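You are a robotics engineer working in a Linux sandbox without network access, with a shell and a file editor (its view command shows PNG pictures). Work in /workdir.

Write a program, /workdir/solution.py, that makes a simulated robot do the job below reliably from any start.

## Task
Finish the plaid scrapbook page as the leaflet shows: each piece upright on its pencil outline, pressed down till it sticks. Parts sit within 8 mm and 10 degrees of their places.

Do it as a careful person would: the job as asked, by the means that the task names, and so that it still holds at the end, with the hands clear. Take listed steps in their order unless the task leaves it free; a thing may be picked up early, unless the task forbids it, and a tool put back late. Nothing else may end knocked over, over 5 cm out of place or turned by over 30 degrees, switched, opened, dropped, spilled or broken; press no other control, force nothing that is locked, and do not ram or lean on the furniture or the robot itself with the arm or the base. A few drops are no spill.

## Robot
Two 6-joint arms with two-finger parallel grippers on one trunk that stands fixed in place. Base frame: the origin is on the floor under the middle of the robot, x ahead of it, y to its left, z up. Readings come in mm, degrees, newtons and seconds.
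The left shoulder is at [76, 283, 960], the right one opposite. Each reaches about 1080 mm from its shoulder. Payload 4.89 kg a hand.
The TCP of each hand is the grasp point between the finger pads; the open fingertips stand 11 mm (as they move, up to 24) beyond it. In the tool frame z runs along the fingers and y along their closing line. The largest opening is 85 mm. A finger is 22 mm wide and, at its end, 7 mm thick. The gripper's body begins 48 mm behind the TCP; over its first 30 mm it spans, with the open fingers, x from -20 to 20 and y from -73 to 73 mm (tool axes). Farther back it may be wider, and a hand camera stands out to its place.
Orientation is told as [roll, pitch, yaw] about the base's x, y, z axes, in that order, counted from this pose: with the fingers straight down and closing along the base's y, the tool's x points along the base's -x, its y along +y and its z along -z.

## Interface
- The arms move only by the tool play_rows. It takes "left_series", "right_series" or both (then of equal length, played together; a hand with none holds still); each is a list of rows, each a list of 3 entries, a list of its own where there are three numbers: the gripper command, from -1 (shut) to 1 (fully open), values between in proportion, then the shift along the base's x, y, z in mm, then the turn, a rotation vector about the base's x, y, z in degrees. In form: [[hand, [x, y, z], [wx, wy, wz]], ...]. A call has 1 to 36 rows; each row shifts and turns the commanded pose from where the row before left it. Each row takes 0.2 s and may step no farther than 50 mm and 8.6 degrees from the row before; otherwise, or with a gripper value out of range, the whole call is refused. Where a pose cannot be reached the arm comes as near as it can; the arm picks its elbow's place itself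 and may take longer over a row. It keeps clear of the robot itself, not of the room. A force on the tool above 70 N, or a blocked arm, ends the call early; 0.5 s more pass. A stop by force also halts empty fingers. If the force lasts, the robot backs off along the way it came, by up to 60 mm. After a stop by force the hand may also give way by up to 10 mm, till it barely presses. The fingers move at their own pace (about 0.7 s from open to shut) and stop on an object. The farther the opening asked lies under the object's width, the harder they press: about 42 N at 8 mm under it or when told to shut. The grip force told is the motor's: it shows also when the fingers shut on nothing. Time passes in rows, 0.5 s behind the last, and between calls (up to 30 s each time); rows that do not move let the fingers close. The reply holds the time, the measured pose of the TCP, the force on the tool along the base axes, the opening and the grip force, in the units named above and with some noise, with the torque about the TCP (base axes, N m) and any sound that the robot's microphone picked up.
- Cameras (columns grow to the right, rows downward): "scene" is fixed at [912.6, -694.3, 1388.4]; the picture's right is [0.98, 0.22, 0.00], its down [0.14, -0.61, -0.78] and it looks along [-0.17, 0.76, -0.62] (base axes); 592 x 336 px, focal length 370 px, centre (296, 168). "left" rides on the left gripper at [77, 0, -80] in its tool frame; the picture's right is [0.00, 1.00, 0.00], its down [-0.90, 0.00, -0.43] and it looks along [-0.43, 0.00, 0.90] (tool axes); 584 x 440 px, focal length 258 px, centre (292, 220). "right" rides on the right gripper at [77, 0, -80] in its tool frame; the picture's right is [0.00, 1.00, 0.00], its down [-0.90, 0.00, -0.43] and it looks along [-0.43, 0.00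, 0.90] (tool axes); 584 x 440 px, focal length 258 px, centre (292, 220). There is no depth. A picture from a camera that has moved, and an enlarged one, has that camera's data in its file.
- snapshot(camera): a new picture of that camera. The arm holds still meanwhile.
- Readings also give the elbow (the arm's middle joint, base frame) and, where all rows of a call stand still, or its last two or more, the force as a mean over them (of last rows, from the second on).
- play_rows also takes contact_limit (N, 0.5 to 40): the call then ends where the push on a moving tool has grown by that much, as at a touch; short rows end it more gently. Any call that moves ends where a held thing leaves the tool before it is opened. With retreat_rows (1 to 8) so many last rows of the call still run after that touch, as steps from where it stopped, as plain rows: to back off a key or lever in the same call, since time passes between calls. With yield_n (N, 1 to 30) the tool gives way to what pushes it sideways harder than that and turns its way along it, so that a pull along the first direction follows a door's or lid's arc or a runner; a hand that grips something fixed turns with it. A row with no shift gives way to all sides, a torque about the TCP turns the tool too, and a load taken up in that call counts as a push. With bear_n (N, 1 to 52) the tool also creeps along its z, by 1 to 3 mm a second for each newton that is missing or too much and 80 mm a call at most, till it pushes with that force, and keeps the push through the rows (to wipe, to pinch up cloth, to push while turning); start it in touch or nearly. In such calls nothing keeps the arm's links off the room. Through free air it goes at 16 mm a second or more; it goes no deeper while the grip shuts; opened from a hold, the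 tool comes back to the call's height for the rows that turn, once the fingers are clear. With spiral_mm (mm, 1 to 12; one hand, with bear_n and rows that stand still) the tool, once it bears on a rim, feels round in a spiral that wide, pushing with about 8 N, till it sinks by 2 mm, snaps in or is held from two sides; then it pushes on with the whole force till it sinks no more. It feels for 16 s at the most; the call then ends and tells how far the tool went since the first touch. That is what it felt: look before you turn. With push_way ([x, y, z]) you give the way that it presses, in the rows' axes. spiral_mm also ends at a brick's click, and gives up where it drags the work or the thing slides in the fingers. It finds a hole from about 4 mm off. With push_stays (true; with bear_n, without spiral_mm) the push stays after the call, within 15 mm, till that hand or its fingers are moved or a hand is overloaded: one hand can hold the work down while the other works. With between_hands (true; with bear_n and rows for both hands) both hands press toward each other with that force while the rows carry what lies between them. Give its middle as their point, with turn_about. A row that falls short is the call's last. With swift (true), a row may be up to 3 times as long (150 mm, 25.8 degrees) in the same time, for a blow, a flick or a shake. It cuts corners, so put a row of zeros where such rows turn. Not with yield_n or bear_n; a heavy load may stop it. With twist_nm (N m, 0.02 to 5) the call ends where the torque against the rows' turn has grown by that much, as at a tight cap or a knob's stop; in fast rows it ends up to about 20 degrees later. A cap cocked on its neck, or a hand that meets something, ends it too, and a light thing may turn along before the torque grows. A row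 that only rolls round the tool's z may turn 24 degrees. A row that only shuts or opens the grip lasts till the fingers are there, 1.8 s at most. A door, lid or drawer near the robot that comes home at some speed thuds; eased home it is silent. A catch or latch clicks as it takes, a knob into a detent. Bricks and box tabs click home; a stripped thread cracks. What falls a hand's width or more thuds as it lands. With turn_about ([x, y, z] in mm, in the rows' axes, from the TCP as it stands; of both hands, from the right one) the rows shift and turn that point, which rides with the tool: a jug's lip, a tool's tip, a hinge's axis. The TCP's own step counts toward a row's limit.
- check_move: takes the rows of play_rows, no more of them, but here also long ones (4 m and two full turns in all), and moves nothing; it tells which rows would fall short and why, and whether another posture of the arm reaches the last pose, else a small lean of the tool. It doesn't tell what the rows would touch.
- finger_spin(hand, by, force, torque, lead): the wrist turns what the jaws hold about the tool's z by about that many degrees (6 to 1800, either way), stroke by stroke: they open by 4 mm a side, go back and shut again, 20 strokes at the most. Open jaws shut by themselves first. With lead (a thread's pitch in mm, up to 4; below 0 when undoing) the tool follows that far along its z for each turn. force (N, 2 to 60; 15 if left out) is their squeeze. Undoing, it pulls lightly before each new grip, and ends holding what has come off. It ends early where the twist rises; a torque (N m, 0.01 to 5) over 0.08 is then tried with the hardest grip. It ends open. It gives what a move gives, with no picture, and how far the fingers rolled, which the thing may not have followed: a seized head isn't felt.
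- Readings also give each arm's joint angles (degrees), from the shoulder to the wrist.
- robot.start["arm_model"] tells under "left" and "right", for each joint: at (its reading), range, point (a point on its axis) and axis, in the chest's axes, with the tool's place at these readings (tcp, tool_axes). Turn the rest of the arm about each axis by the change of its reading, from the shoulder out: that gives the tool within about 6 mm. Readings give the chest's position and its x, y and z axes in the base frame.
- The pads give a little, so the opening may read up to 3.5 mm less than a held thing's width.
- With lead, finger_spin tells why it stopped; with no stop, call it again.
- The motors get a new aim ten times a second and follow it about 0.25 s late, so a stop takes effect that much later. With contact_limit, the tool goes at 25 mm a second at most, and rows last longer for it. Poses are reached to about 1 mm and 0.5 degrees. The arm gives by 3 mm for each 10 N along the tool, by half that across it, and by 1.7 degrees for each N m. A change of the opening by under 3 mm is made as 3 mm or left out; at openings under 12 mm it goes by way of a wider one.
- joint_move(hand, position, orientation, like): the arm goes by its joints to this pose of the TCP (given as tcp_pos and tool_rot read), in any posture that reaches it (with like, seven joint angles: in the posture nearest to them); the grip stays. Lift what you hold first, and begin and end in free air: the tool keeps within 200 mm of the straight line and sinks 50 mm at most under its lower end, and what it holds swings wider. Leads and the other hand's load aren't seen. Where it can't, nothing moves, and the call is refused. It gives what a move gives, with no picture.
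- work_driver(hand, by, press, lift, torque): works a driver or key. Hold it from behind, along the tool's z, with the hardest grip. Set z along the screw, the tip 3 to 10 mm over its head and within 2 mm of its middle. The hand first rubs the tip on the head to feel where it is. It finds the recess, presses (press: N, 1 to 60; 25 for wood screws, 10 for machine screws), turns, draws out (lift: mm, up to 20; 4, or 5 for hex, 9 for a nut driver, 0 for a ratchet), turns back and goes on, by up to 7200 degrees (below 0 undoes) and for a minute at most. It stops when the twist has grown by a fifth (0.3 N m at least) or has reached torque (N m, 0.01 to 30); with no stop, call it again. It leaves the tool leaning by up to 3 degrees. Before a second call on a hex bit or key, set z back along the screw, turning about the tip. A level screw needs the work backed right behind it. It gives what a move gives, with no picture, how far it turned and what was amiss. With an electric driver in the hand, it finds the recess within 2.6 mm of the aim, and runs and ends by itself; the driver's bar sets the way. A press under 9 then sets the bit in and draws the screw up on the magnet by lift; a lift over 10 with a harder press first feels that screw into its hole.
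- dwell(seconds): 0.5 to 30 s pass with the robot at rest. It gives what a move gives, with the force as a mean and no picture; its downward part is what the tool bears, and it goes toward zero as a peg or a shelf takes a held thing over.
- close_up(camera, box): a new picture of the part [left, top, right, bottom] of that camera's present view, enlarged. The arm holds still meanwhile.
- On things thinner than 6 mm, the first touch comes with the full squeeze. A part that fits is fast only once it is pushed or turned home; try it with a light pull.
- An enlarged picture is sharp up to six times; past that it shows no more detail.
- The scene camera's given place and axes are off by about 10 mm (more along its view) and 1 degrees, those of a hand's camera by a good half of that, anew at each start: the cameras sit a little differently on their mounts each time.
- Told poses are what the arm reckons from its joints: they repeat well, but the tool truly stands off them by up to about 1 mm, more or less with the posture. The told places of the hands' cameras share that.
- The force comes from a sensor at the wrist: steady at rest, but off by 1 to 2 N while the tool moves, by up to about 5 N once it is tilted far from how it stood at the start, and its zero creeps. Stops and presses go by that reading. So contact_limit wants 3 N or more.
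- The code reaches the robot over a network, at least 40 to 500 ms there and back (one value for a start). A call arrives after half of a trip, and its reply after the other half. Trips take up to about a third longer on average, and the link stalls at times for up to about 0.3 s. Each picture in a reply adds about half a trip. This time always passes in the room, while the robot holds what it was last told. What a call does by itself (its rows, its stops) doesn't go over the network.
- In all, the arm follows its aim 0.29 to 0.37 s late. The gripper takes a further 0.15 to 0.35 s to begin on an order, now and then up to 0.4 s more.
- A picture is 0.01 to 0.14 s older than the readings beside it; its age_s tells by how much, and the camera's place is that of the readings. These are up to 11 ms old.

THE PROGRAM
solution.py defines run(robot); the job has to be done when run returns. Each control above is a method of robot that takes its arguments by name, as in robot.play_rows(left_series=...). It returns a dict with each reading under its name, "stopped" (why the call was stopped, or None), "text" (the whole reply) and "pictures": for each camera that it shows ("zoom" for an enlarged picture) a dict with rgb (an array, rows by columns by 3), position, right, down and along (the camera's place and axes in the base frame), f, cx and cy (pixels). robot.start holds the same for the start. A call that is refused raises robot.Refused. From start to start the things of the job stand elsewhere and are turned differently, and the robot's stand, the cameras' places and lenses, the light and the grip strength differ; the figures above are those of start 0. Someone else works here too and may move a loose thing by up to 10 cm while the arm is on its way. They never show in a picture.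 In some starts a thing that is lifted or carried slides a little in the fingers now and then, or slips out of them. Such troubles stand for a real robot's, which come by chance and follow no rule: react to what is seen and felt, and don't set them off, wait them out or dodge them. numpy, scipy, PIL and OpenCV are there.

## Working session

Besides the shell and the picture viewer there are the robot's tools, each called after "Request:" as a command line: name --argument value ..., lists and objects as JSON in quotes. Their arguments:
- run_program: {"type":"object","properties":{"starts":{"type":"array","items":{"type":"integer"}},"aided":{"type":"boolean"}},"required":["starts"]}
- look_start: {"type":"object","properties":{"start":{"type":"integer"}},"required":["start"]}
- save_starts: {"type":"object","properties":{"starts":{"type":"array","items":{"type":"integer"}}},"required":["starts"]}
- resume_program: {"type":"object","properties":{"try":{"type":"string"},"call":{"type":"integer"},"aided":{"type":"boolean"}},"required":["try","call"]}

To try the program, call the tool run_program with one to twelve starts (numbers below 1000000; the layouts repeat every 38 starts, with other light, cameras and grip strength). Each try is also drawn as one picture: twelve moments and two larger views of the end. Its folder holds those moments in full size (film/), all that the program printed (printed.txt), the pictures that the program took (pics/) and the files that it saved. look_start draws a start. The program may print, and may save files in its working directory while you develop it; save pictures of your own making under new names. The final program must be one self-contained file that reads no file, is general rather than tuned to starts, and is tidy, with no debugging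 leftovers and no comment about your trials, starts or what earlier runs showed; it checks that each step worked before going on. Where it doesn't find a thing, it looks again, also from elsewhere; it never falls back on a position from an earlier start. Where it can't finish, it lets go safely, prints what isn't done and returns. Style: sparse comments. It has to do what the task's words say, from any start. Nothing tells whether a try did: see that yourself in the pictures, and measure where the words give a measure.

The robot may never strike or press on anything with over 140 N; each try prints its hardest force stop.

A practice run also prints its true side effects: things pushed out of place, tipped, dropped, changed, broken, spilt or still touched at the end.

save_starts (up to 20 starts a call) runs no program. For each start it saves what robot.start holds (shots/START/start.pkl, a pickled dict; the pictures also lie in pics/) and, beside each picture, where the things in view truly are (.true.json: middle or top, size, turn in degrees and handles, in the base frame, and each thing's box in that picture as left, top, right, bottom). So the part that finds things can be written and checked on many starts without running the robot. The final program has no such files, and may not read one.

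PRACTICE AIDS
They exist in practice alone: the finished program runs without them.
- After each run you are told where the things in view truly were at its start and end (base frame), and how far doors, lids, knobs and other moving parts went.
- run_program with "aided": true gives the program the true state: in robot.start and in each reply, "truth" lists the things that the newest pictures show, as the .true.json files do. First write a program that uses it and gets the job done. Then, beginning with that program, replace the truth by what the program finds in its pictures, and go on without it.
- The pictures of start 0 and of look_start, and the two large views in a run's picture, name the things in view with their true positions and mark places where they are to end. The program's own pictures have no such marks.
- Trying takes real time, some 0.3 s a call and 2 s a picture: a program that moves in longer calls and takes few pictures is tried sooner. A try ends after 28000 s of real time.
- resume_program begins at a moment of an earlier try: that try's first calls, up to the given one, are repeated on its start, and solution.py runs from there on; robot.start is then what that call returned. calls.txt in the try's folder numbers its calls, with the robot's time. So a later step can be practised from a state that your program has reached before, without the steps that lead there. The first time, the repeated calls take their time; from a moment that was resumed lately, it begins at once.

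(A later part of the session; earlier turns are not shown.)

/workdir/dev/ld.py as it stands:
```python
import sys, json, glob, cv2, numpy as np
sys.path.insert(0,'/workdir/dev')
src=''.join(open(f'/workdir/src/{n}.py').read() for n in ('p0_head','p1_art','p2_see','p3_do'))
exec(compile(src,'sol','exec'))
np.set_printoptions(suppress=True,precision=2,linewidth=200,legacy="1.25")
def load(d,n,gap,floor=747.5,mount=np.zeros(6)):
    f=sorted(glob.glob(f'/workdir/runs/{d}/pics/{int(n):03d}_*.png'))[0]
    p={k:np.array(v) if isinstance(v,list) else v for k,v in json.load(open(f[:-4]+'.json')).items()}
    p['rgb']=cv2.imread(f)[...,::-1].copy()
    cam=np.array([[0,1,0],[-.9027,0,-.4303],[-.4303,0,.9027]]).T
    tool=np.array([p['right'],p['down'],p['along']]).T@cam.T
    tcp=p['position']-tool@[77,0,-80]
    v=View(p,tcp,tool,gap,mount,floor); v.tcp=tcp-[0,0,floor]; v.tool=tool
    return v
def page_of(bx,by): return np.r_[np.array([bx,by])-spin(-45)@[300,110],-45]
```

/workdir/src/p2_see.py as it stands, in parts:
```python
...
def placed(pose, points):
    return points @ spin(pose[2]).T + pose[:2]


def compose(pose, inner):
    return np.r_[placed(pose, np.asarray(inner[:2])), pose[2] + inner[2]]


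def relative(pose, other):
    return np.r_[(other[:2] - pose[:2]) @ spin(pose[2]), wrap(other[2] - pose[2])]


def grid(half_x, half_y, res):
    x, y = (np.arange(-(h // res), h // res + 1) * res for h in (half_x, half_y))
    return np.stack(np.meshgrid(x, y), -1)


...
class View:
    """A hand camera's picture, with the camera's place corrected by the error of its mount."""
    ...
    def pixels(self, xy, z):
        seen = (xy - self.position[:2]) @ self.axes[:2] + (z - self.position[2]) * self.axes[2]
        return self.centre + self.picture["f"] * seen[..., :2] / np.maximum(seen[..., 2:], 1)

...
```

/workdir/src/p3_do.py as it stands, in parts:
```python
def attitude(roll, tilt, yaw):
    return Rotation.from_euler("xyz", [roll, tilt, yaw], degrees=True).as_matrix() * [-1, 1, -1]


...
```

Request:
run_program --starts '[1,2,3,5,7,8,11,16]'

```text
start 1: the program ran to its end; ended at 690 s after 334 calls; force stops 0; side effects: none; picture: runs/019_start1/film.png
truly, at the start (base frame, mm): chipboard bauble middle [566.0, 290.0, 755.0], turned -45.0 degrees; striped ornament middle [492.0, 216.0, 755.0], turned -45.0 degrees; chipboard bell middle [417.0, 141.0, 755.0], turned -45.0 degrees; chipboard bow middle [611.0, 237.0, 755.0], turned -45.0 degrees; chipboard bow middle [541.0, 166.0, 755.0], turned -45.0 degrees; chipboard bow middle [470.0, 95.0, 755.0], turned -45.0 degrees; matted snapshot middle [474.0, 339.0, 755.0], turned -45.0 degrees; matted snapshot middle [371.0, 237.0, 755.0], turned -45.0 degrees; title banner middle [972.0, -110.0, 755.0], turned -45.0 degrees; letter j tile middle [933.0, -198.0, 755.0], turned -45.0 degrees; letter u tile middle [841.0, -106.0, 755.0], turned -45.0 degrees; letter l tile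 middle [979.0, -244.0, 755.0], turned -45.0 degrees; letter y tile middle [887.0, -152.0, 755.0], turned -45.0 degrees; date tag middle [788.0, -202.0, 755.0], turned -45.0 degrees; snowflake disc middle [856.0, -269.0, 755.0], turned -45.0 degrees; snowflake disc middle [904.0, -317.0, 755.0], turned -45.0 degrees
truly, at the end (base frame, mm): chipboard bauble middle [708.0, 14.0, 750.0], turned -45.0 degrees; striped ornament middle [699.0, -66.0, 750.0], turned -45.0 degrees; chipboard bell middle [776.0, -58.0, 750.0], turned -42.0 degrees; chipboard bow middle [744.0, 51.0, 750.0], turned -44.0 degrees; chipboard bow middle [735.0, -30.0, 750.0], turned -45.0 degrees; chipboard bow middle [808.0, -24.0, 751.0], turned -45.0 degrees; matted snapshot middle [668.0, 167.0, 750.0], turned -39.0 degrees; matted snapshot middle [713.0, 111.0, 750.0], turned -49.0 degrees; title banner middle [639.0, 86.0, 750.0], turned -44.0 degrees; letter j tile middle [566.0, 91.0, 750.0], turned -44.0 degrees; letter u tile middle [593.0, 65.0, 750.0], turned -45.0 degrees; letter l tile middle [621.0, 38.0, 750.0], turned -44.0 degrees; letter y tile middle [646.0, 13.0, 750.0], turned -45.0 degrees; date tag middle [550.0, 13.0, 750.0], turned -41.0 degrees; snowflake disc middle [614.0, -66.0, 751.0], turned -45.0 degrees; snowflake disc middle [689.0, -139.0, 751.0], turned -46.0 degrees
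letter L: the fingers didn't reach the ground beside it
All pieces are pressed down on their outlines.

start 2: the program ran to its end; ended at 630 s after 321 calls; force stops 0; side effects: none; picture: runs/019_start2/film.png
truly, at the start (base frame, mm): chipboard bauble middle [566.0, 360.0, 755.0], turned -45.0 degrees; striped ornament middle [492.0, 286.0, 755.0], turned -45.0 degrees; chipboard bell middle [417.0, 212.0, 755.0], turned -45.0 degrees; chipboard bow middle [611.0, 307.0, 755.0], turned -45.0 degrees; chipboard bow middle [541.0, 237.0, 755.0], turned -45.0 degrees; chipboard bow middle [470.0, 166.0, 755.0], turned -45.0 degrees; matted snapshot middle [474.0, 410.0, 755.0], turned -45.0 degrees; matted snapshot middle [371.0, 308.0, 755.0], turned -45.0 degrees; title banner middle [972.0, -39.0, 755.0], turned -45.0 degrees; letter j tile middle [933.0, -127.0, 755.0], turned -45.0 degrees; letter u tile middle [841.0, -35.0, 755.0], turned -45.0 degrees; letter l tile middle [979.0, -173.0, 755.0], turned -45.0 degrees; letter y tile middle [887.0, -81.0, 755.0], turned -45.0 degrees; date tag middle [788.0, -131.0, 755.0], turned -45.0 degrees; snowflake disc middle [856.0, -198.0, 755.0], turned -45.0 degrees; snowflake disc middle [904.0, -246.0, 755.0], turned -45.0 degrees
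truly, at the end (base frame, mm): chipboard bauble middle [708.0, 85.0, 750.0], turned -45.0 degrees; striped ornament middle [699.0, 4.0, 750.0], turned -45.0 degrees; chipboard bell middle [775.0, 12.0, 750.0], turned -44.0 degrees; chipboard bow middle [744.0, 121.0, 750.0], turned -45.0 degrees; chipboard bow middle [734.0, 40.0, 751.0], turned -46.0 degrees; chipboard bow middle [807.0, 46.0, 751.0], turned -45.0 degrees; matted snapshot middle [669.0, 237.0, 750.0], turned -40.0 degrees; matted snapshot middle [713.0, 182.0, 750.0], turned -49.0 degrees; title banner middle [639.0, 155.0, 750.0], turned -44.0 degrees; letter j tile middle [568.0, 160.0, 750.0], turned -45.0 degrees; letter u tile middle [593.0, 136.0, 750.0], turned -45.0 degrees; letter l tile middle [620.0, 108.0, 750.0], turned -45.0 degrees; letter y tile middle [645.0, 83.0, 750.0], turned -44.0 degrees; date tag middle [550.0, 82.0, 750.0], turned -41.0 degrees; snowflake disc middle [614.0, 5.0, 751.0], turned -44.0 degrees; snowflake disc middle [689.0, -70.0, 751.0], turned -46.0 degrees
All pieces are pressed down on their outlines.

start 3: the program ran to its end; ended at 640 s after 334 calls; force stops 0; side effects: none; picture: runs/019_start3/film.png
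truly, at the start (base frame, mm): chipboard bauble middle [566.0, 290.0, 755.0], turned -45.0 degrees; striped ornament middle [492.0, 216.0, 755.0], turned -45.0 degrees; chipboard bell middle [417.0, 141.0, 755.0], turned -45.0 degrees; chipboard bow middle [611.0, 237.0, 755.0], turned -45.0 degrees; chipboard bow middle [541.0, 166.0, 755.0], turned -45.0 degrees; chipboard bow middle [470.0, 95.0, 755.0], turned -45.0 degrees; matted snapshot middle [474.0, 339.0, 755.0], turned -45.0 degrees; matted snapshot middle [371.0, 237.0, 755.0], turned -45.0 degrees; title banner middle [972.0, -110.0, 755.0], turned -45.0 degrees; letter j tile middle [933.0, -198.0, 755.0], turned -45.0 degrees; letter u tile middle [841.0, -106.0, 755.0], turned -45.0 degrees; letter l tile middle [979.0, -244.0, 755.0], turned -45.0 degrees; letter y tile middle [887.0, -152.0, 755.0], turned -45.0 degrees; date tag middle [788.0, -202.0, 755.0], turned -45.0 degrees; snowflake disc middle [856.0, -269.0, 755.0], turned -45.0 degrees; snowflake disc middle [904.0, -317.0, 755.0], turned -45.0 degrees
truly, at the end (base frame, mm): chipboard bauble middle [705.0, 15.0, 750.0], turned -44.0 degrees; striped ornament middle [699.0, -67.0, 750.0], turned -45.0 degrees; chipboard bell middle [774.0, -59.0, 750.0], turned -45.0 degrees; chipboard bow middle [745.0, 48.0, 750.0], turned -45.0 degrees; chipboard bow middle [735.0, -31.0, 750.0], turned -45.0 degrees; chipboard bow middle [808.0, -26.0, 751.0], turned -45.0 degrees; matted snapshot middle [669.0, 164.0, 750.0], turned -40.0 degrees; matted snapshot middle [714.0, 109.0, 750.0], turned -49.0 degrees; title banner middle [640.0, 82.0, 751.0], turned -45.0 degrees; letter j tile middle [568.0, 89.0, 750.0], turned -45.0 degrees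; letter u tile middle [595.0, 64.0, 750.0], turned -45.0 degrees; letter l tile middle [622.0, 36.0, 750.0], turned -45.0 degrees; letter y tile middle [648.0, 9.0, 750.0], turned -45.0 degrees; date tag middle [551.0, 11.0, 750.0], turned -42.0 degrees; snowflake disc middle [615.0, -67.0, 751.0], turned -45.0 degrees; snowflake disc middle [690.0, -142.0, 751.0], turned -45.0 degrees
letter Y: the fingers didn't reach the ground beside it
All pieces are pressed down on their outlines.

start 5: the program ran to its end; ended at 658 s after 329 calls; force stops 0; side effects: none; picture: runs/019_start5/film.png
truly, at the start (base frame, mm): chipboard bauble middle [601.0, 254.0, 755.0], turned -45.0 degrees; striped ornament middle [527.0, 180.0, 755.0], turned -45.0 degrees; chipboard bell middle [453.0, 106.0, 755.0], turned -45.0 degrees; chipboard bow middle [647.0, 201.0, 755.0], turned -45.0 degrees; chipboard bow middle [576.0, 131.0, 755.0], turned -45.0 degrees; chipboard bow middle [505.0, 60.0, 755.0], turned -45.0 degrees; matted snapshot middle [509.0, 304.0, 755.0], turned -45.0 degrees; matted snapshot middle [407.0, 202.0, 755.0], turned -45.0 degrees; title banner middle [1008.0, -145.0, 755.0], turned -45.0 degrees; letter j tile middle [969.0, -233.0, 755.0], turned -45.0 degrees; letter u tile middle [877.0, -141.0, 755.0], turned -45.0 degrees; letter l tile middle [1015.0, -279.0, 755.0], turned -45.0 degrees; letter y tile middle [923.0, -187.0, 755.0], turned -45.0 degrees; date tag middle [824.0, -237.0, 755.0], turned -45.0 degrees; snowflake disc middle [891.0, -304.0, 755.0], turned -45.0 degrees; snowflake disc middle [939.0, -352.0, 755.0], turned -45.0 degrees
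truly, at the end (base frame, mm): chipboard bauble middle [744.0, -22.0, 750.0], turned -45.0 degrees; striped ornament middle [735.0, -102.0, 750.0], turned -45.0 degrees; chipboard bell middle [810.0, -95.0, 750.0], turned -46.0 degrees; chipboard bow middle [780.0, 14.0, 751.0], turned -44.0 degrees; chipboard bow middle [771.0, -65.0, 751.0], turned -46.0 degrees; chipboard bow middle [843.0, -61.0, 750.0], turned -45.0 degrees; matted snapshot middle [705.0, 130.0, 750.0], turned -40.0 degrees; matted snapshot middle [749.0, 75.0, 751.0], turned -49.0 degrees; title banner middle [674.0, 49.0, 750.0], turned -44.0 degrees; letter j tile middle [604.0, 54.0, 750.0], turned -45.0 degrees; letter u tile middle [628.0, 28.0, 750.0], turned -44.0 degrees; letter l tile middle [656.0, 2.0, 750.0], turned -45.0 degrees; letter y tile middle [681.0, -23.0, 750.0], turned -45.0 degrees; date tag middle [586.0, -24.0, 750.0], turned -42.0 degrees; snowflake disc middle [649.0, -102.0, 751.0], turned -46.0 degrees; snowflake disc middle [724.0, -176.0, 751.0], turned -45.0 degrees
All pieces are pressed down on their outlines.

start 7: the program ran to its end; ended at 822 s after 383 calls; force stops 0; side effects: none; picture: runs/019_start7/film.png
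truly, at the start (base frame, mm): chipboard bauble middle [601.0, 113.0, 755.0], turned -45.0 degrees; striped ornament middle [527.0, 39.0, 755.0], turned -45.0 degrees; chipboard bell middle [453.0, -35.0, 755.0], turned -45.0 degrees; chipboard bow middle [647.0, 60.0, 755.0], turned -45.0 degrees; chipboard bow middle [576.0, -11.0, 755.0], turned -45.0 degrees; chipboard bow middle [505.0, -81.0, 755.0], turned -45.0 degrees; matted snapshot middle [509.0, 163.0, 755.0], turned -45.0 degrees; matted snapshot middle [407.0, 60.0, 755.0], turned -45.0 degrees; title banner middle [1008.0, -286.0, 755.0], turned -45.0 degrees; letter j tile middle [969.0, -375.0, 755.0], turned -45.0 degrees; letter u tile middle [877.0, -283.0, 755.0], turned -45.0 degrees; letter l tile middle [1015.0, -421.0, 755.0], turned -45.0 degrees; letter y tile middle [923.0, -329.0, 755.0], turned -45.0 degrees; date tag middle [824.0, -378.0, 755.0], turned -45.0 degrees; snowflake disc middle [891.0, -445.0, 755.0], turned -45.0 degrees; snowflake disc middle [939.0, -494.0, 755.0], turned -45.0 degrees
truly, at the end (base frame, mm): chipboard bauble middle [745.0, -162.0, 750.0], turned -45.0 degrees; striped ornament middle [734.0, -241.0, 751.0], turned -45.0 degrees; chipboard bell middle [811.0, -234.0, 751.0], turned -46.0 degrees; chipboard bow middle [843.0, -201.0, 750.0], turned -45.0 degrees; chipboard bow middle [780.0, -126.0, 751.0], turned -45.0 degrees; chipboard bow middle [771.0, -206.0, 750.0], turned -45.0 degrees; matted snapshot middle [705.0, -10.0, 750.0], turned -40.0 degrees; matted snapshot middle [748.0, -65.0, 750.0], turned -49.0 degrees; title banner middle [674.0, -91.0, 750.0], turned -45.0 degrees; letter j tile middle [603.0, -85.0, 750.0], turned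 -45.0 degrees; letter u tile middle [629.0, -111.0, 751.0], turned -45.0 degrees; letter l tile middle [657.0, -138.0, 750.0], turned -45.0 degrees; letter y tile middle [681.0, -163.0, 750.0], turned -45.0 degrees; date tag middle [586.0, -164.0, 750.0], turned -42.0 degrees; snowflake disc middle [650.0, -241.0, 751.0], turned -46.0 degrees; snowflake disc middle [725.0, -316.0, 751.0], turned -44.0 degrees
wreath snapshot: the fingers didn't reach the ground beside it
banner: it isn't where it should be
banner: the fingers didn't reach the ground beside it
tag: it slipped out of the fingers
All pieces are pressed down on their outlines.

start 8: the program ran to its end; ended at 1031 s after 519 calls; force stops 0; side effects: none; picture: runs/019_start8/film.png
truly, at the start (base frame, mm): chipboard bauble middle [601.0, 325.0, 755.0], turned -45.0 degrees; striped ornament middle [527.0, 251.0, 755.0], turned -45.0 degrees; chipboard bell middle [453.0, 177.0, 755.0], turned -45.0 degrees; chipboard bow middle [647.0, 272.0, 755.0], turned -45.0 degrees; chipboard bow middle [576.0, 201.0, 755.0], turned -45.0 degrees; chipboard bow middle [505.0, 131.0, 755.0], turned -45.0 degrees; matted snapshot middle [509.0, 375.0, 755.0], turned -45.0 degrees; matted snapshot middle [407.0, 272.0, 755.0], turned -45.0 degrees; title banner middle [1008.0, -74.0, 755.0], turned -45.0 degrees; letter j tile middle [969.0, -163.0, 755.0], turned -45.0 degrees; letter u tile middle [877.0, -71.0, 755.0], turned -45.0 degrees; letter l tile middle [1015.0, -209.0, 755.0], turned -45.0 degrees; letter y tile middle [923.0, -117.0, 755.0], turned -45.0 degrees; date tag middle [824.0, -166.0, 755.0], turned -45.0 degrees; snowflake disc middle [891.0, -233.0, 755.0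], turned -45.0 degrees; snowflake disc middle [939.0, -281.0, 755.0], turned -45.0 degrees
truly, at the end (base frame, mm): chipboard bauble middle [740.0, 54.0, 750.0], turned -45.0 degrees; striped ornament middle [736.0, -32.0, 750.0], turned -45.0 degrees; chipboard bell middle [812.0, -24.0, 750.0], turned -45.0 degrees; chipboard bow middle [781.0, 84.0, 750.0], turned -45.0 degrees; chipboard bow middle [771.0, 5.0, 750.0], turned -45.0 degrees; chipboard bow middle [844.0, 9.0, 750.0], turned -46.0 degrees; matted snapshot middle [706.0, 199.0, 750.0], turned -40.0 degrees; matted snapshot middle [750.0, 144.0, 750.0], turned -49.0 degrees; title banner middle [676.0, 118.0, 750.0], turned -45.0 degrees; letter j tile middle [606.0, 124.0, 750.0], turned -45.0 degrees; letter u tile middle [633.0, 95.0, 750.0], turned -46.0 degrees; letter l tile middle [658.0, 71.0, 750.0], turned -45.0 degrees; letter y tile middle [685.0, 44.0, 750.0], turned -45.0 degrees; date tag middle [587.0, 46.0, 750.0], turned -42.0 degrees; snowflake disc middle [651.0, -33.0, 750.0], turned -44.0 degrees; snowflake disc middle [725.0, -107.0, 750.0], turned -44.0 degrees
banner: it slipped out of the fingers
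letter U: it slipped out of the fingers
bauble: the fingers didn't reach the ground beside it
bauble: the fingers didn't reach the ground beside it
bauble: the fingers didn't reach the ground beside it
bauble: the fingers didn't reach the ground beside it
bauble: the fingers didn't reach the ground beside it
bauble: the fingers didn't reach the ground beside it
bauble: the fingers didn't reach the ground beside it
bauble: the fingers didn't reach the ground beside it
bauble: the fingers didn't reach the ground beside it
bauble: the fingers didn't reach the ground beside it
bauble: the fingers didn't reach the ground beside it
bauble: the fingers didn't reach the ground beside it
Not done: bauble

start 11: the program ran to its end; ended at 679 s after 321 calls; force stops 0; side effects: none; picture: runs/019_start11/film.png
truly, at the start (base frame, mm): chipboard bauble middle [566.0, 219.0, 755.0], turned -45.0 degrees; striped ornament middle [492.0, 145.0, 755.0], turned -45.0 degrees; chipboard bell middle [417.0, 71.0, 755.0], turned -45.0 degrees; chipboard bow middle [611.0, 166.0, 755.0], turned -45.0 degrees; chipboard bow middle [541.0, 95.0, 755.0], turned -45.0 degrees; chipboard bow middle [470.0, 25.0, 755.0], turned -45.0 degrees; matted snapshot middle [474.0, 269.0, 755.0], turned -45.0 degrees; matted snapshot middle [371.0, 166.0, 755.0], turned -45.0 degrees; title banner middle [972.0, -180.0, 755.0], turned -45.0 degrees; letter j tile middle [933.0, -269.0, 755.0], turned -45.0 degrees; letter u tile middle [841.0, -177.0, 755.0], turned -45.0 degrees; letter l tile middle [979.0, -315.0, 755.0], turned -45.0 degrees; letter y tile middle [887.0, -223.0, 755.0], turned -45.0 degrees; date tag middle [788.0, -272.0, 755.0], turned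 -45.0 degrees; snowflake disc middle [856.0, -339.0, 755.0], turned -45.0 degrees; snowflake disc middle [904.0, -388.0, 755.0], turned -45.0 degrees
truly, at the end (base frame, mm): chipboard bauble middle [708.0, -57.0, 750.0], turned -45.0 degrees; striped ornament middle [699.0, -137.0, 750.0], turned -46.0 degrees; chipboard bell middle [774.0, -130.0, 750.0], turned -45.0 degrees; chipboard bow middle [745.0, -21.0, 750.0], turned -45.0 degrees; chipboard bow middle [735.0, -101.0, 750.0], turned -45.0 degrees; chipboard bow middle [808.0, -96.0, 750.0], turned -45.0 degrees; matted snapshot middle [670.0, 94.0, 750.0], turned -40.0 degrees; matted snapshot middle [714.0, 40.0, 751.0], turned -49.0 degrees; title banner middle [639.0, 14.0, 750.0], turned -45.0 degrees; letter j tile middle [567.0, 20.0, 750.0], turned -43.0 degrees; letter u tile middle [593.0, -6.0, 750.0], turned -44.0 degrees; letter l tile middle [621.0, -34.0, 750.0], turned -45.0 degrees; letter y tile middle [646.0, -58.0, 750.0], turned -45.0 degrees; date tag middle [550.0, -60.0, 750.0], turned -42.0 degrees; snowflake disc middle [614.0, -137.0, 751.0], turned -46.0 degrees; snowflake disc middle [689.0, -211.0, 751.0], turned -44.0 degrees
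All pieces are pressed down on their outlines.

start 16: the program ran to its end; ended at 613 s after 325 calls; force stops 0; side effects: none; picture: runs/019_start16/film.png
truly, at the start (base frame, mm): chipboard bauble middle [601.0, 184.0, 755.0], turned -45.0 degrees; striped ornament middle [527.0, 109.0, 755.0], turned -45.0 degrees; chipboard bell middle [453.0, 35.0, 755.0], turned -45.0 degrees; chipboard bow middle [647.0, 131.0, 755.0], turned -45.0 degrees; chipboard bow middle [576.0, 60.0, 755.0], turned -45.0 degrees; chipboard bow middle [505.0, -11.0, 755.0], turned -45.0 degrees; matted snapshot middle [509.0, 233.0, 755.0], turned -45.0 degrees; matted snapshot middle [407.0, 131.0, 755.0], turned -45.0 degrees; title banner middle [1008.0, -216.0, 755.0], turned -45.0 degrees; letter j tile middle [969.0, -304.0, 755.0], turned -45.0 degrees; letter u tile middle [877.0, -212.0, 755.0], turned -45.0 degrees; letter l tile middle [1015.0, -350.0, 755.0], turned -45.0 degrees; letter y tile middle [923.0, -258.0, 755.0], turned -45.0 degrees; date tag middle [824.0, -308.0, 755.0], turned -45.0 degrees; snowflake disc middle [891.0, -375.0, 755.0], turned -45.0 degrees; snowflake disc middle [939.0, -423.0, 755.0], turned -45.0 degrees
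truly, at the end (base frame, mm): chipboard bauble middle [744.0, -93.0, 750.0], turned -45.0 degrees; striped ornament middle [735.0, -173.0, 750.0], turned -46.0 degrees; chipboard bell middle [809.0, -166.0, 750.0], turned -45.0 degrees; chipboard bow middle [779.0, -58.0, 751.0], turned -45.0 degrees; chipboard bow middle [843.0, -132.0, 750.0], turned -45.0 degrees; chipboard bow middle [771.0, -137.0, 750.0], turned -46.0 degrees; matted snapshot middle [706.0, 59.0, 751.0], turned -40.0 degrees; matted snapshot middle [749.0, 3.0, 750.0], turned -49.0 degrees; title banner middle [675.0, -23.0, 750.0], turned -45.0 degrees; letter j tile middle [604.0, -17.0, 750.0], turned -45.0 degrees; letter u tile middle [629.0, -42.0, 750.0], turned -45.0 degrees; letter l tile middle [656.0, -69.0, 751.0], turned -46.0 degrees; letter y tile middle [681.0, -94.0, 750.0], turned -45.0 degrees; date tag middle [585.0, -95.0, 750.0], turned -42.0 degrees; snowflake disc middle [650.0, -172.0, 751.0], turned -45.0 degrees; snowflake disc middle [724.0, -248.0, 751.0], turned -45.0 degrees
All pieces are pressed down on their outlines.
```

```bash
cd /workdir; for s in 1 3 7 8; do echo "== $s"; grep -v "^# look" runs/019_start$s/log.txt | grep -B7 -A1 TROUBLE | cut -c1-560 | head -75; done
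```

```text
== 1
# held 0.84 [-0.6  0.4 -0.9]
# down True 0.99 [0.4 0.1 0.4]
# page 0.96 [ 0.1 -0.  -0. ]
# lying 0.87 [-0.5  1.1  0.6] 6.02
# press [-5.8 -4.5 25.1] 4.78
# letter L right (0, 0, 90, 38) 0 15 seen 0.97 [397.4  18.7  -0.1] 12.11
# ground False -1.39
# TROUBLE letter L the fingers didn't reach the ground beside it
# survey letter J 0.90 [333  18   0]; disc 0.87 [327 -88   0]; disc 0.87 [396 -88   0]; letter U 0.85 [202  19   0]; letter L 0.85 [398  18   0]; letter Y 0.84 [267  18   0]; tag 0.78 [231 -87   0]
== 3
# held 0.94 [-0.2 -0.6 -0.6]
# down True 0.73 [0.2 0.2 0.9]
# page 0.92 [ 0.2  0.  -0. ]
# lying 0.96 [0.9 0.1 0.6] 5.57
# press [-5.4 -2.1 25.3] 4.43
# letter Y right (0, 0, 90, 38) 180 0 seen 0.95 [263.9  19.6  -0.2] 12.05
# ground False -1.73
# TROUBLE letter Y the fingers didn't reach the ground beside it
# survey letter J 0.91 [330  20   0]; disc 0.89 [325 -85   0]; disc 0.87 [394 -85   0]; letter U 0.86 [200  20   1]; letter Y 0.84 [265  20   0]; tag 0.72 [229 -85   0]
== 7
# held 0.8 [ 0.2  1.2 -0.3]
# down True 0.3 [0.6 0.3 1.2]
# page 0.96 [ 0.4  0.  -0. ]
# lying 0.85 [-0.3 -0.7  0.2] 4.37
# press [-5.5  3.2 24.2] 4.8
# wreath snapshot left (0, 10, 0, 57) 0 0 seen 0.87 [-370.3  -69.9   -0.1] 9.34
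# ground False -1.88
# TROUBLE wreath snapshot the fingers didn't reach the ground beside it
# survey striped ornament 0.89 [-271    0    0]; bauble 0.89 [-271  105    0]; letter J 0.87 [335  20   0]; bow 0.86 [-201    0    0]; bow 0.85 [-200 -100    0]; disc 0.85 [330 -86   0]; disc 0.85 [398 -86   0]; wreath snapshot 0.83 [-371  -70    0]; bow 0.83 [-200  100    0]; letter L 0.82 [400  20   0]; bell 0.82 [-270 -105    0]; letter U 0.82 [204  20   1]; letter Y 0.81 [270  20   0]; tag 0.77 [234 -86   0]; banner 0.69 [299 111   0]
--
# down True 0.38 [0.1 0.2 0.3]
# page 0.93 [ 0.1 -0.  -0. ]
# lying 0.95 [ 0.1 -1.5  0. ] 5.22
# press [-6.9 -1.1 24.7] 4.42
# banner right (0, 0, 90, 26) 0 25 seen 0.83 [298.5 108.   -0.2] 10.41
# ground True -1.27
# grip 25.9 16.6 depth 5.8 [ 1.   0.1 -1.3]
# TROUBLE banner it isn't where it should be
# survey letter J 0.88 [333  18   0]; disc 0.85 [328 -88   0]; disc 0.85 [397 -88   0]; letter U 0.82 [203  18   1]; letter L 0.82 [399  18   0]; letter Y 0.81 [268  18   0]; tag 0.76 [232 -87   0]; banner 0.70 [298 109   0]
# banner right (-25, 0, 90, 26) 0 15 seen 0.85 [297.9 107.4  -0.2] 10.51
# ground False -1.51
# TROUBLE banner the fingers didn't reach the ground beside it
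# survey letter J 0.88 [333  18   0]; disc 0.85 [328 -87   0]; disc 0.85 [397 -87   0]; letter U 0.82 [203  18   0]; letter L 0.82 [399  18   0]; letter Y 0.80 [268  18  -1]; tag 0.76 [232 -87   0]; banner 0.70 [298 109   0]
--
# page 0.83 [ 0.7 -0.1 -0.2]
# lying 0.94 [-0.3 -0.6  1.1] 5.28
# press [-6.4  0.1 23.6] 4.48
# tag right (0, 0, 90, 44) 180 0 seen 0.86 [232.2 -89.2   0. ] 11.17
# ground True -1.81
# grip 44.0 16.1 depth 5.63 [ 0.2  0.  -0.2]
# STOP stopped in row 17 (right hand): the held thing left the tool; the commanded pose is now the measured one
# TROUBLE tag it slipped out of the fingers
# survey tag 0.75 [ -68 -103    1]
== 8
# page 0.87 [ 0.3 -0.1 -0. ]
# lying 0.95 [-0.4 -0.5 -0.7] 4.04
# press [-4.6  3.3 24.7] 4.28
# banner left (-25, 0, 90, 26) 0 45 seen 0.86 [295.5 108.4  -0.4] 9.99
# ground True -0.62
# grip 26.0 19.2 depth 4.97 [-0.1 -1.   0.2]
# STOP stopped in row 6 (left hand): the held thing left the tool; the commanded pose is now the measured one
# TROUBLE banner it slipped out of the fingers
# survey letter J 0.83 [331  21   0]; disc 0.79 [326 -85   0]; tag 0.79 [230 -85   0]; disc 0.79 [394 -85   0]; letter L 0.75 [396  21   0]; letter Y 0.75 [265  21   0]; letter U 0.73 [200  21   0]; banner 0.69 [295 112   0]
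--
# page 0.79 [-0.  -0.1 -0.1]
# lying 0.96 [-0.   0.2 -0.2] 4.95
# press [-5.6 -3.5 23.6] 4.58
# letter U right (0, 0, 90, 38) 180 0 seen 0.94 [198.1  18.1   0.5] 13.75
# ground True -1.99
# grip 38.1 19.2 depth 6.08 [0.1 0.5 0. ]
# STOP stopped in row 6 (right hand): the held thing left the tool; the commanded pose is now the measured one
# TROUBLE letter U it slipped out of the fingers
# survey disc 0.79 [325 -87   0]; disc 0.79 [393 -87   0]; tag 0.79 [229 -87   0]; letter U 0.74 [199  18   1]
--
# review bauble [(0.95, array([-8. ,  1.1,  0.5]))]
# review bow []
# review bauble [(0.95, array([-8.2,  0.7,  0.8]))]
# review bow [(0.91, array([-0.5, -0.9, -1.1]))]
# survey bauble 0.90 [10  7  1]
# bauble left (0, 0, 90, 66) 180 0 seen 0.95 [14.7  7.3 -0.1] 3.35
# ground True 5.18
# TROUBLE bauble the fingers didn't reach the ground beside it
# survey bauble 0.90 [11  7  1]
# bauble right (0, 3, 0, 42) 0 0 seen 0.96 [14.   8.8  0.6] 5.55
# ground True 4.88
# TROUBLE bauble the fingers didn't reach the ground beside it
# survey bauble 0.90 [10  7  1]
# bauble left (0, 0, 90, 66) 0 0 seen 0.95 [12.6  7.5  0.1] 3.31
# ground True 5.3
# TROUBLE bauble the fingers didn't reach the ground beside it
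# survey bauble 0.90 [10  8  0]
# bauble right (0, 3, 0, 42) 180 0 seen 0.96 [14.   7.8  0.4] 4.5
# ground True 5.03
# TROUBLE bauble the fingers didn't reach the ground beside it
# survey bauble 0.90 [11  7  1]
# bauble left (0, 0, 90, 66) 180 0 seen 0.94 [15.   7.7  0.1] 3.32
# ground True 5.02
# TROUBLE bauble the fingers didn't reach the ground beside it
# survey bauble 0.90 [11  7  1]
# bauble right (0, 3, 0, 42) 0 0 seen 0.96 [13.8  8.8  0.5] 5.95
# ground True 5.11
# TROUBLE bauble the fingers didn't reach the ground beside it
# survey bauble 0.90 [11  7  0]
--
# review letter U [(0.89, array([ 2.7, -0.2, -0.2]))]
# review disc [(0.89, array([ 0.2, -0.8,  0.6]))]
# review disc [(0.89, array([-1.2, -1.4,  0.8]))]
# review tag [(0.84, array([-1.2,  0.4,  0.5]))]
# survey bauble 0.90 [11  7  0]
# bauble right (0, 3, 0, 42) 0 0 seen 0.96 [14.1  8.8  0.6] 6.09
# ground True 4.76
# TROUBLE bauble the fingers didn't reach the ground beside it
# survey bauble 0.90 [11  7  0]
# bauble left (0, 0, 90, 66) 180 0 seen 0.94 [15.1  7.6  0.2] 3.62
# ground True 5.1
# TROUBLE bauble the fingers didn't reach the ground beside it
# survey bauble 0.89 [10  7  0]
# bauble right (0, 0, 90, 66) 180 0 seen 0.96 [14.5  8.7  0.3] 5.41
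# ground True 4.91
# TROUBLE bauble the fingers didn't reach the ground beside it
# survey bauble 0.90 [10  7  0]
# bauble left (0, 0, 90, 66) 0 0 seen 0.95 [13.2  7.5  0.1] 3.38
# ground True 5.12
# TROUBLE bauble the fingers didn't reach the ground beside it
# survey bauble 0.89 [10  7  1]
# bauble right (0, 3, 0, 42) 0 0 seen 0.96 [13.7  8.7  0.8] 6.05
# ground True 4.96
# TROUBLE bauble the fingers didn't reach the ground beside it
# survey bauble 0.90 [11  7  0]
```

```bash
cd /workdir && grep -v "^# look" runs/019_start8/log.txt | sed -n 1,48p | cut -c1-460; grep "# review" runs/019_start8/log.txt | head -18; for s in 1 2 3 5 7 8 11 16; do echo -n "$s ground: "; grep "# ground" runs/019_start$s/log.txt | head -17 | awk '{printf "%s ",$4}'; echo; echo -n "   down: "; grep "# down" runs/019_start$s/log.txt | awk '{printf "%s ",$4}'; echo; done
```

```text
# survey striped ornament 0.89 [-270    0    0]; bauble 0.88 [-270  105   -1]; bow 0.86 [-200 -100    0]; bow 0.85 [-200    0    0]; letter J 0.84 [336  22   0]; bow 0.83 [-200  101    0]; wreath snapshot 0.82 [-371  -70    0]; bell 0.82 [-270 -105    0]; disc 0.80 [331 -84   0]; disc 0.79 [400 -84   0]; tag 0.78 [235 -84   0]; letter L 0.76 [401  22  -1]; letter Y 0.74 [271  21   0]; letter U 0.74 [205  21   0]; banner 0.71 [301 112   0]; tree snapshot 0.
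# tree snapshot left (0, 8, 0, 57) 0 0 seen 0.85 [-369.9   75.2   -0.1] 10.15
# ground True -1.28
# grip 56.8 19.0 depth 5.59 [-0.4  0.4  0.3]
# page 0.95 [0.4 0.1 0.1]
# held 0.8 [ 0.7  1.1 -0.1]
# down True 0.51 [ 0.1 -0.2  1. ]
# page 0.96 [-0.3 -0.4 -0.1]
# lying 0.85 [-0.  -0.7 -0.2] 4.42
# press [-6.7  1.5 24.4] 4.82
# wreath snapshot left (0, 10, 0, 57) 0 0 seen 0.86 [-370.3  -69.2   -0.1] 9.59
# ground True -1.18
# grip 56.8 19.1 depth 5.91 [-0.1 -0.4 -0.2]
# page 0.94 [ 0.2  0.5 -0. ]
# held 0.82 [0.3 0.6 0.1]
# down True 0.61 [-0.3  0.   1.3]
# page 0.95 [ 0.   0.1 -0. ]
# lying 0.88 [ 0.2 -0.3 -0.1] 4.29
# press [-6.3  1.8 23.6] 5.03
# bell left (0, -19, 0, 42) 0 0 seen 0.93 [-270.2 -106.9    0.4] 12.5
# ground True -1.44
# grip 42.0 19.2 depth 5.0 [-0.3  0.2  0.1]
# page 0.94 [0.1 0.  0. ]
# held 0.91 [ 0.   0.2 -0. ]
# down True 0.3 [ 0.3 -0.7  1. ]
# page 0.96 [0.1 0.1 0. ]
# lying 0.93 [-0.1 -0.8 -0.4] 5.15
# press [-5.4  1.8 25.4] 4.62
# striped ornament left (0, 1, 0, 42) 0 0 seen 0.96 [-270.6   -0.9   -0.1] 11.01
# ground True -1.3
# grip 41.7 19.0 depth 5.44 [-0.2 -0.2 -0.2]
# page 0.93 [0.6 0.1 0. ]
# held 0.94 [-0.8  0.6 -0. ]
# down True 0.34 [ 0.6 -0.1  1.3]
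# page 0.95 [-0.  0. -0.]
# lying 0.96 [-0.2 -0.9  0.4] 5.39
# press [-6.2  3.7 25. ] 4.82
# bauble left (0, 3, 0, 42) 0 0 seen 0.97 [-270.9  102.9   -0.4] 11.92
# ground True -1.43
# grip 41.7 19.2 depth 5.08 [-0.2 -0.4 -0.1]
# page 0.95 [ 0.2 -0.1 -0. ]
# held 0.94 [-0.8  0.   0.7]
# down True 0.22 [ 0.4 -0.3  0.7]
# page 0.96 [0.2 0.3 0. ]
# lying 0.96 [ 0.3 -0.  -0.4] 4.39
# press [-6.5  2.9 23.9] 4.53
# bow left (0, 3, 0, 38) 0 0 seen 0.96 [-201.4   97.8    0.1] 12.01
# ground True -1.64
# review tree snapshot [(0.72, array([-0.1, -0.8, -0.3]))]
# review wreath snapshot [(0.77, array([-0.2, -0.4, -0.1]))]
# review bell [(0.89, array([-0.4, -0.4,  0. ]))]
# review striped ornament [(0.92, array([-0.3, -0.6,  0.5]))]
# review bauble [(0.92, array([-8.2,  0.9,  0.8]))]
# review bow [(0.86, array([ 0. , -0.6,  0.5]))]
# review bow [(0.87, array([-1.7, -0.9, -0.9]))]
# review bow [(0.0, array([-1.5, -0. ,  0. ]))]
# review banner [(0.78, array([-0.3,  0.6,  0.1]))]
# review letter L [(0.88, array([ 0.2,  0.3, -0.1]))]
# review letter Y [(0.86, array([1.3, 0.4, 0.1]))]
# review letter J [(0.9, array([-0. ,  0.8, -0.2]))]
# review letter U [(0.87, array([ 2.4, -0.1, -0.7]))]
# review disc [(0.85, array([ 0.2, -1.1,  0.6]))]
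# review disc [(0.85, array([-1. , -1.6,  0.7]))]
# review tag [(0.83, array([-1.6,  0.3,  0.3]))]
# review bauble [(0.95, array([-8. ,  1.1,  0.5]))]
# review bow []
1 ground: -1.51 -1.33 -1.6 -1.54 -1.31 -1.76 -1.52 -1.41 -1.07 -1.39 -1.39 -1.69 -1.69 -1.69 -1.61 -1.6 -1.78 
   down: 0.54 0.47 0.41 0.76 0.64 0.3 0.52 0.3 0.99 0.64 0.46 0.33 0.39 0.4 0.18 0.52 
2 ground: -1.39 -1.42 -1.12 -1.65 -1.33 -1.35 -1.39 -1.68 -1.21 -1.59 -1.4 -1.89 -1.84 -1.84 -1.91 -1.75 
   down: 0.55 3.53 0.38 0.58 0.58 0.56 0.51 0.36 0.96 0.57 0.81 0.14 0.29 0.34 0.31 0.47 
3 ground: -1.6 -1.36 -1.59 -1.39 -1.6 -1.84 -1.72 -1.7 -1.34 -1.71 -1.73 -1.84 -1.87 -1.8 -1.86 -1.77 -1.79 
   down: 0.64 0.35 0.48 0.46 0.24 0.19 0.39 0.29 0.61 0.73 0.24 0.15 0.14 0.09 0.29 0.59 
5 ground: -1.76 -1.41 -1.56 -1.72 -1.54 -1.76 -1.82 -1.57 -0.71 -1.21 -1.66 -1.61 -1.71 -1.79 -1.79 -1.76 
   down: 0.57 0.15 0.22 0.14 0.48 0.11 0.31 0.07 0.98 0.77 0.44 0.26 0.26 0.09 0.19 0.07 
7 ground: -2.18 -1.88 -1.63 -1.61 -1.81 -2.06 -1.79 -1.81 -1.72 -1.27 -1.51 -1.31 -1.52 -1.79 -1.75 -1.71 -1.61 
   down: 0.3 0.36 0.23 0.29 0.33 0.6 0.25 0.38 0.34 0.81 0.22 0.56 0.24 0.28 0.28 1.22 
8 ground: -1.28 -1.18 -1.44 -1.3 -1.43 -1.64 -1.41 -1.37 -0.62 -0.92 -1.48 -1.45 -1.51 -1.99 -1.76 -1.76 -1.8 
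   down: 0.51 0.61 0.3 0.34 0.22 0.53 0.5 0.41 0.94 2.79 0.34 0.46 0.39 0.1 0.11 0.04 
11 ground: -1.3 -1.41 -1.44 -1.41 -1.45 -1.36 -1.51 -1.58 -1.34 -1.38 -1.71 -1.79 -1.75 -1.68 -1.75 -1.65 
   down: 0.39 0.56 0.5 0.46 0.43 0.73 0.41 0.43 0.56 0.64 0.28 -0.04 0.33 0.51 0.18 0.42 
16 ground: -1.81 -2.04 -1.86 -1.92 -1.74 -1.56 -1.63 -1.88 -1.27 -1.24 -1.4 -1.79 -1.84 -1.73 -1.59 -1.53 
   down: 0.9 0.33 0.41 0.37 0.44 0.41 0.19 0.07 0.72 0.86 0.58 0.32 0.32 0.23 0.23 0.16 
```

```bash
cd /workdir && cat >> dev/ld.py <<'E'
def looks(d):
    fs=[f for f in sorted(glob.glob(f'/workdir/runs/{d}/pics/*.png'),key=lambda f:int(f.split('/')[-1].split('_')[0])) if not f.split('/')[-1].startswith('000')]
    return [(f,json.loads(l)) for f,l in zip(fs,open(f'/workdir/runs/{d}/looks.txt'))]
def view_of(f,m):
    p={k:np.array(v) if isinstance(v,list) else v for k,v in json.load(open(f[:-4]+'.json')).items()}
    p['rgb']=cv2.imread(f)[...,::-1].copy()
    v=View(p,np.array(m['tcp']),attitude(*m['angles']),m['gap'],np.array(m['mount']),m['floor']); v.m=m; v.f=f
    return v
def topdown(v,pose,half,res,z=0):
    pts=placed(pose,grid(half[0],half[1],res))[::-1]
    return cv2.remap(v.picture['rgb'],np.float32(v.pixels(pts,z)),None,cv2.INTER_LINEAR)
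def sheet(ims,cols,name):
    ims=list(ims)
    while len(ims)%cols: ims.append(ims[0]*0)
    cv2.imwrite(f'/workdir/pics/{name}.png',np.vstack([np.hstack(ims[i:i+cols]) for i in range(0,len(ims),cols)])[...,::-1])
E
cat > dev/t6.py <<'E'
from ld import *
L=looks('019_start8'); pg=page_of(1008,-74)
ims=[]
for f,m in L[29:62]:
    v=view_of(f,m)
    if abs(relative(pg,np.r_[m['tcp'][:2],0])[:2]).max()>160: continue
    im=topdown(v,compose(pg,(22,10,0)),(80,80),.5,5).copy(); cv2.putText(im,str(m['n']),(5,20),0,.7,(255,255,0),2); ims.append(im)
sheet(ims[:20],5,'z')
E
cd dev && python3 t6.py; grep -n -A200 "# bauble left (0, 3" ../runs/019_start8/log.txt | grep -E "look|seen" | head -40 | awk '{printf "%s %s %s; ",$2,$3,$4}'
```

```text
bauble left (0,; look 31 ; look 32 ; look 33 ; bow left (0,; look 34 ; look 35 ; look 36 ; bow left (0,; look 37 ; look 38 ; look 39 ; bow left (0,; look 40 ; look 41 ; look 42 ; banner left (-25,; look 43 ; look 44 ; look 45 ; look 46 ; banner left (-45,; look 47 ; look 48 ; look 49 ; letter L right; look 50 ; look 51 ; look 52 ; letter Y right; look 53 ; look 54 ; look 55 ; letter J right; look 56 ; look 57 ; look 58 ; letter U right; look 59 ; look 60 ; 
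```

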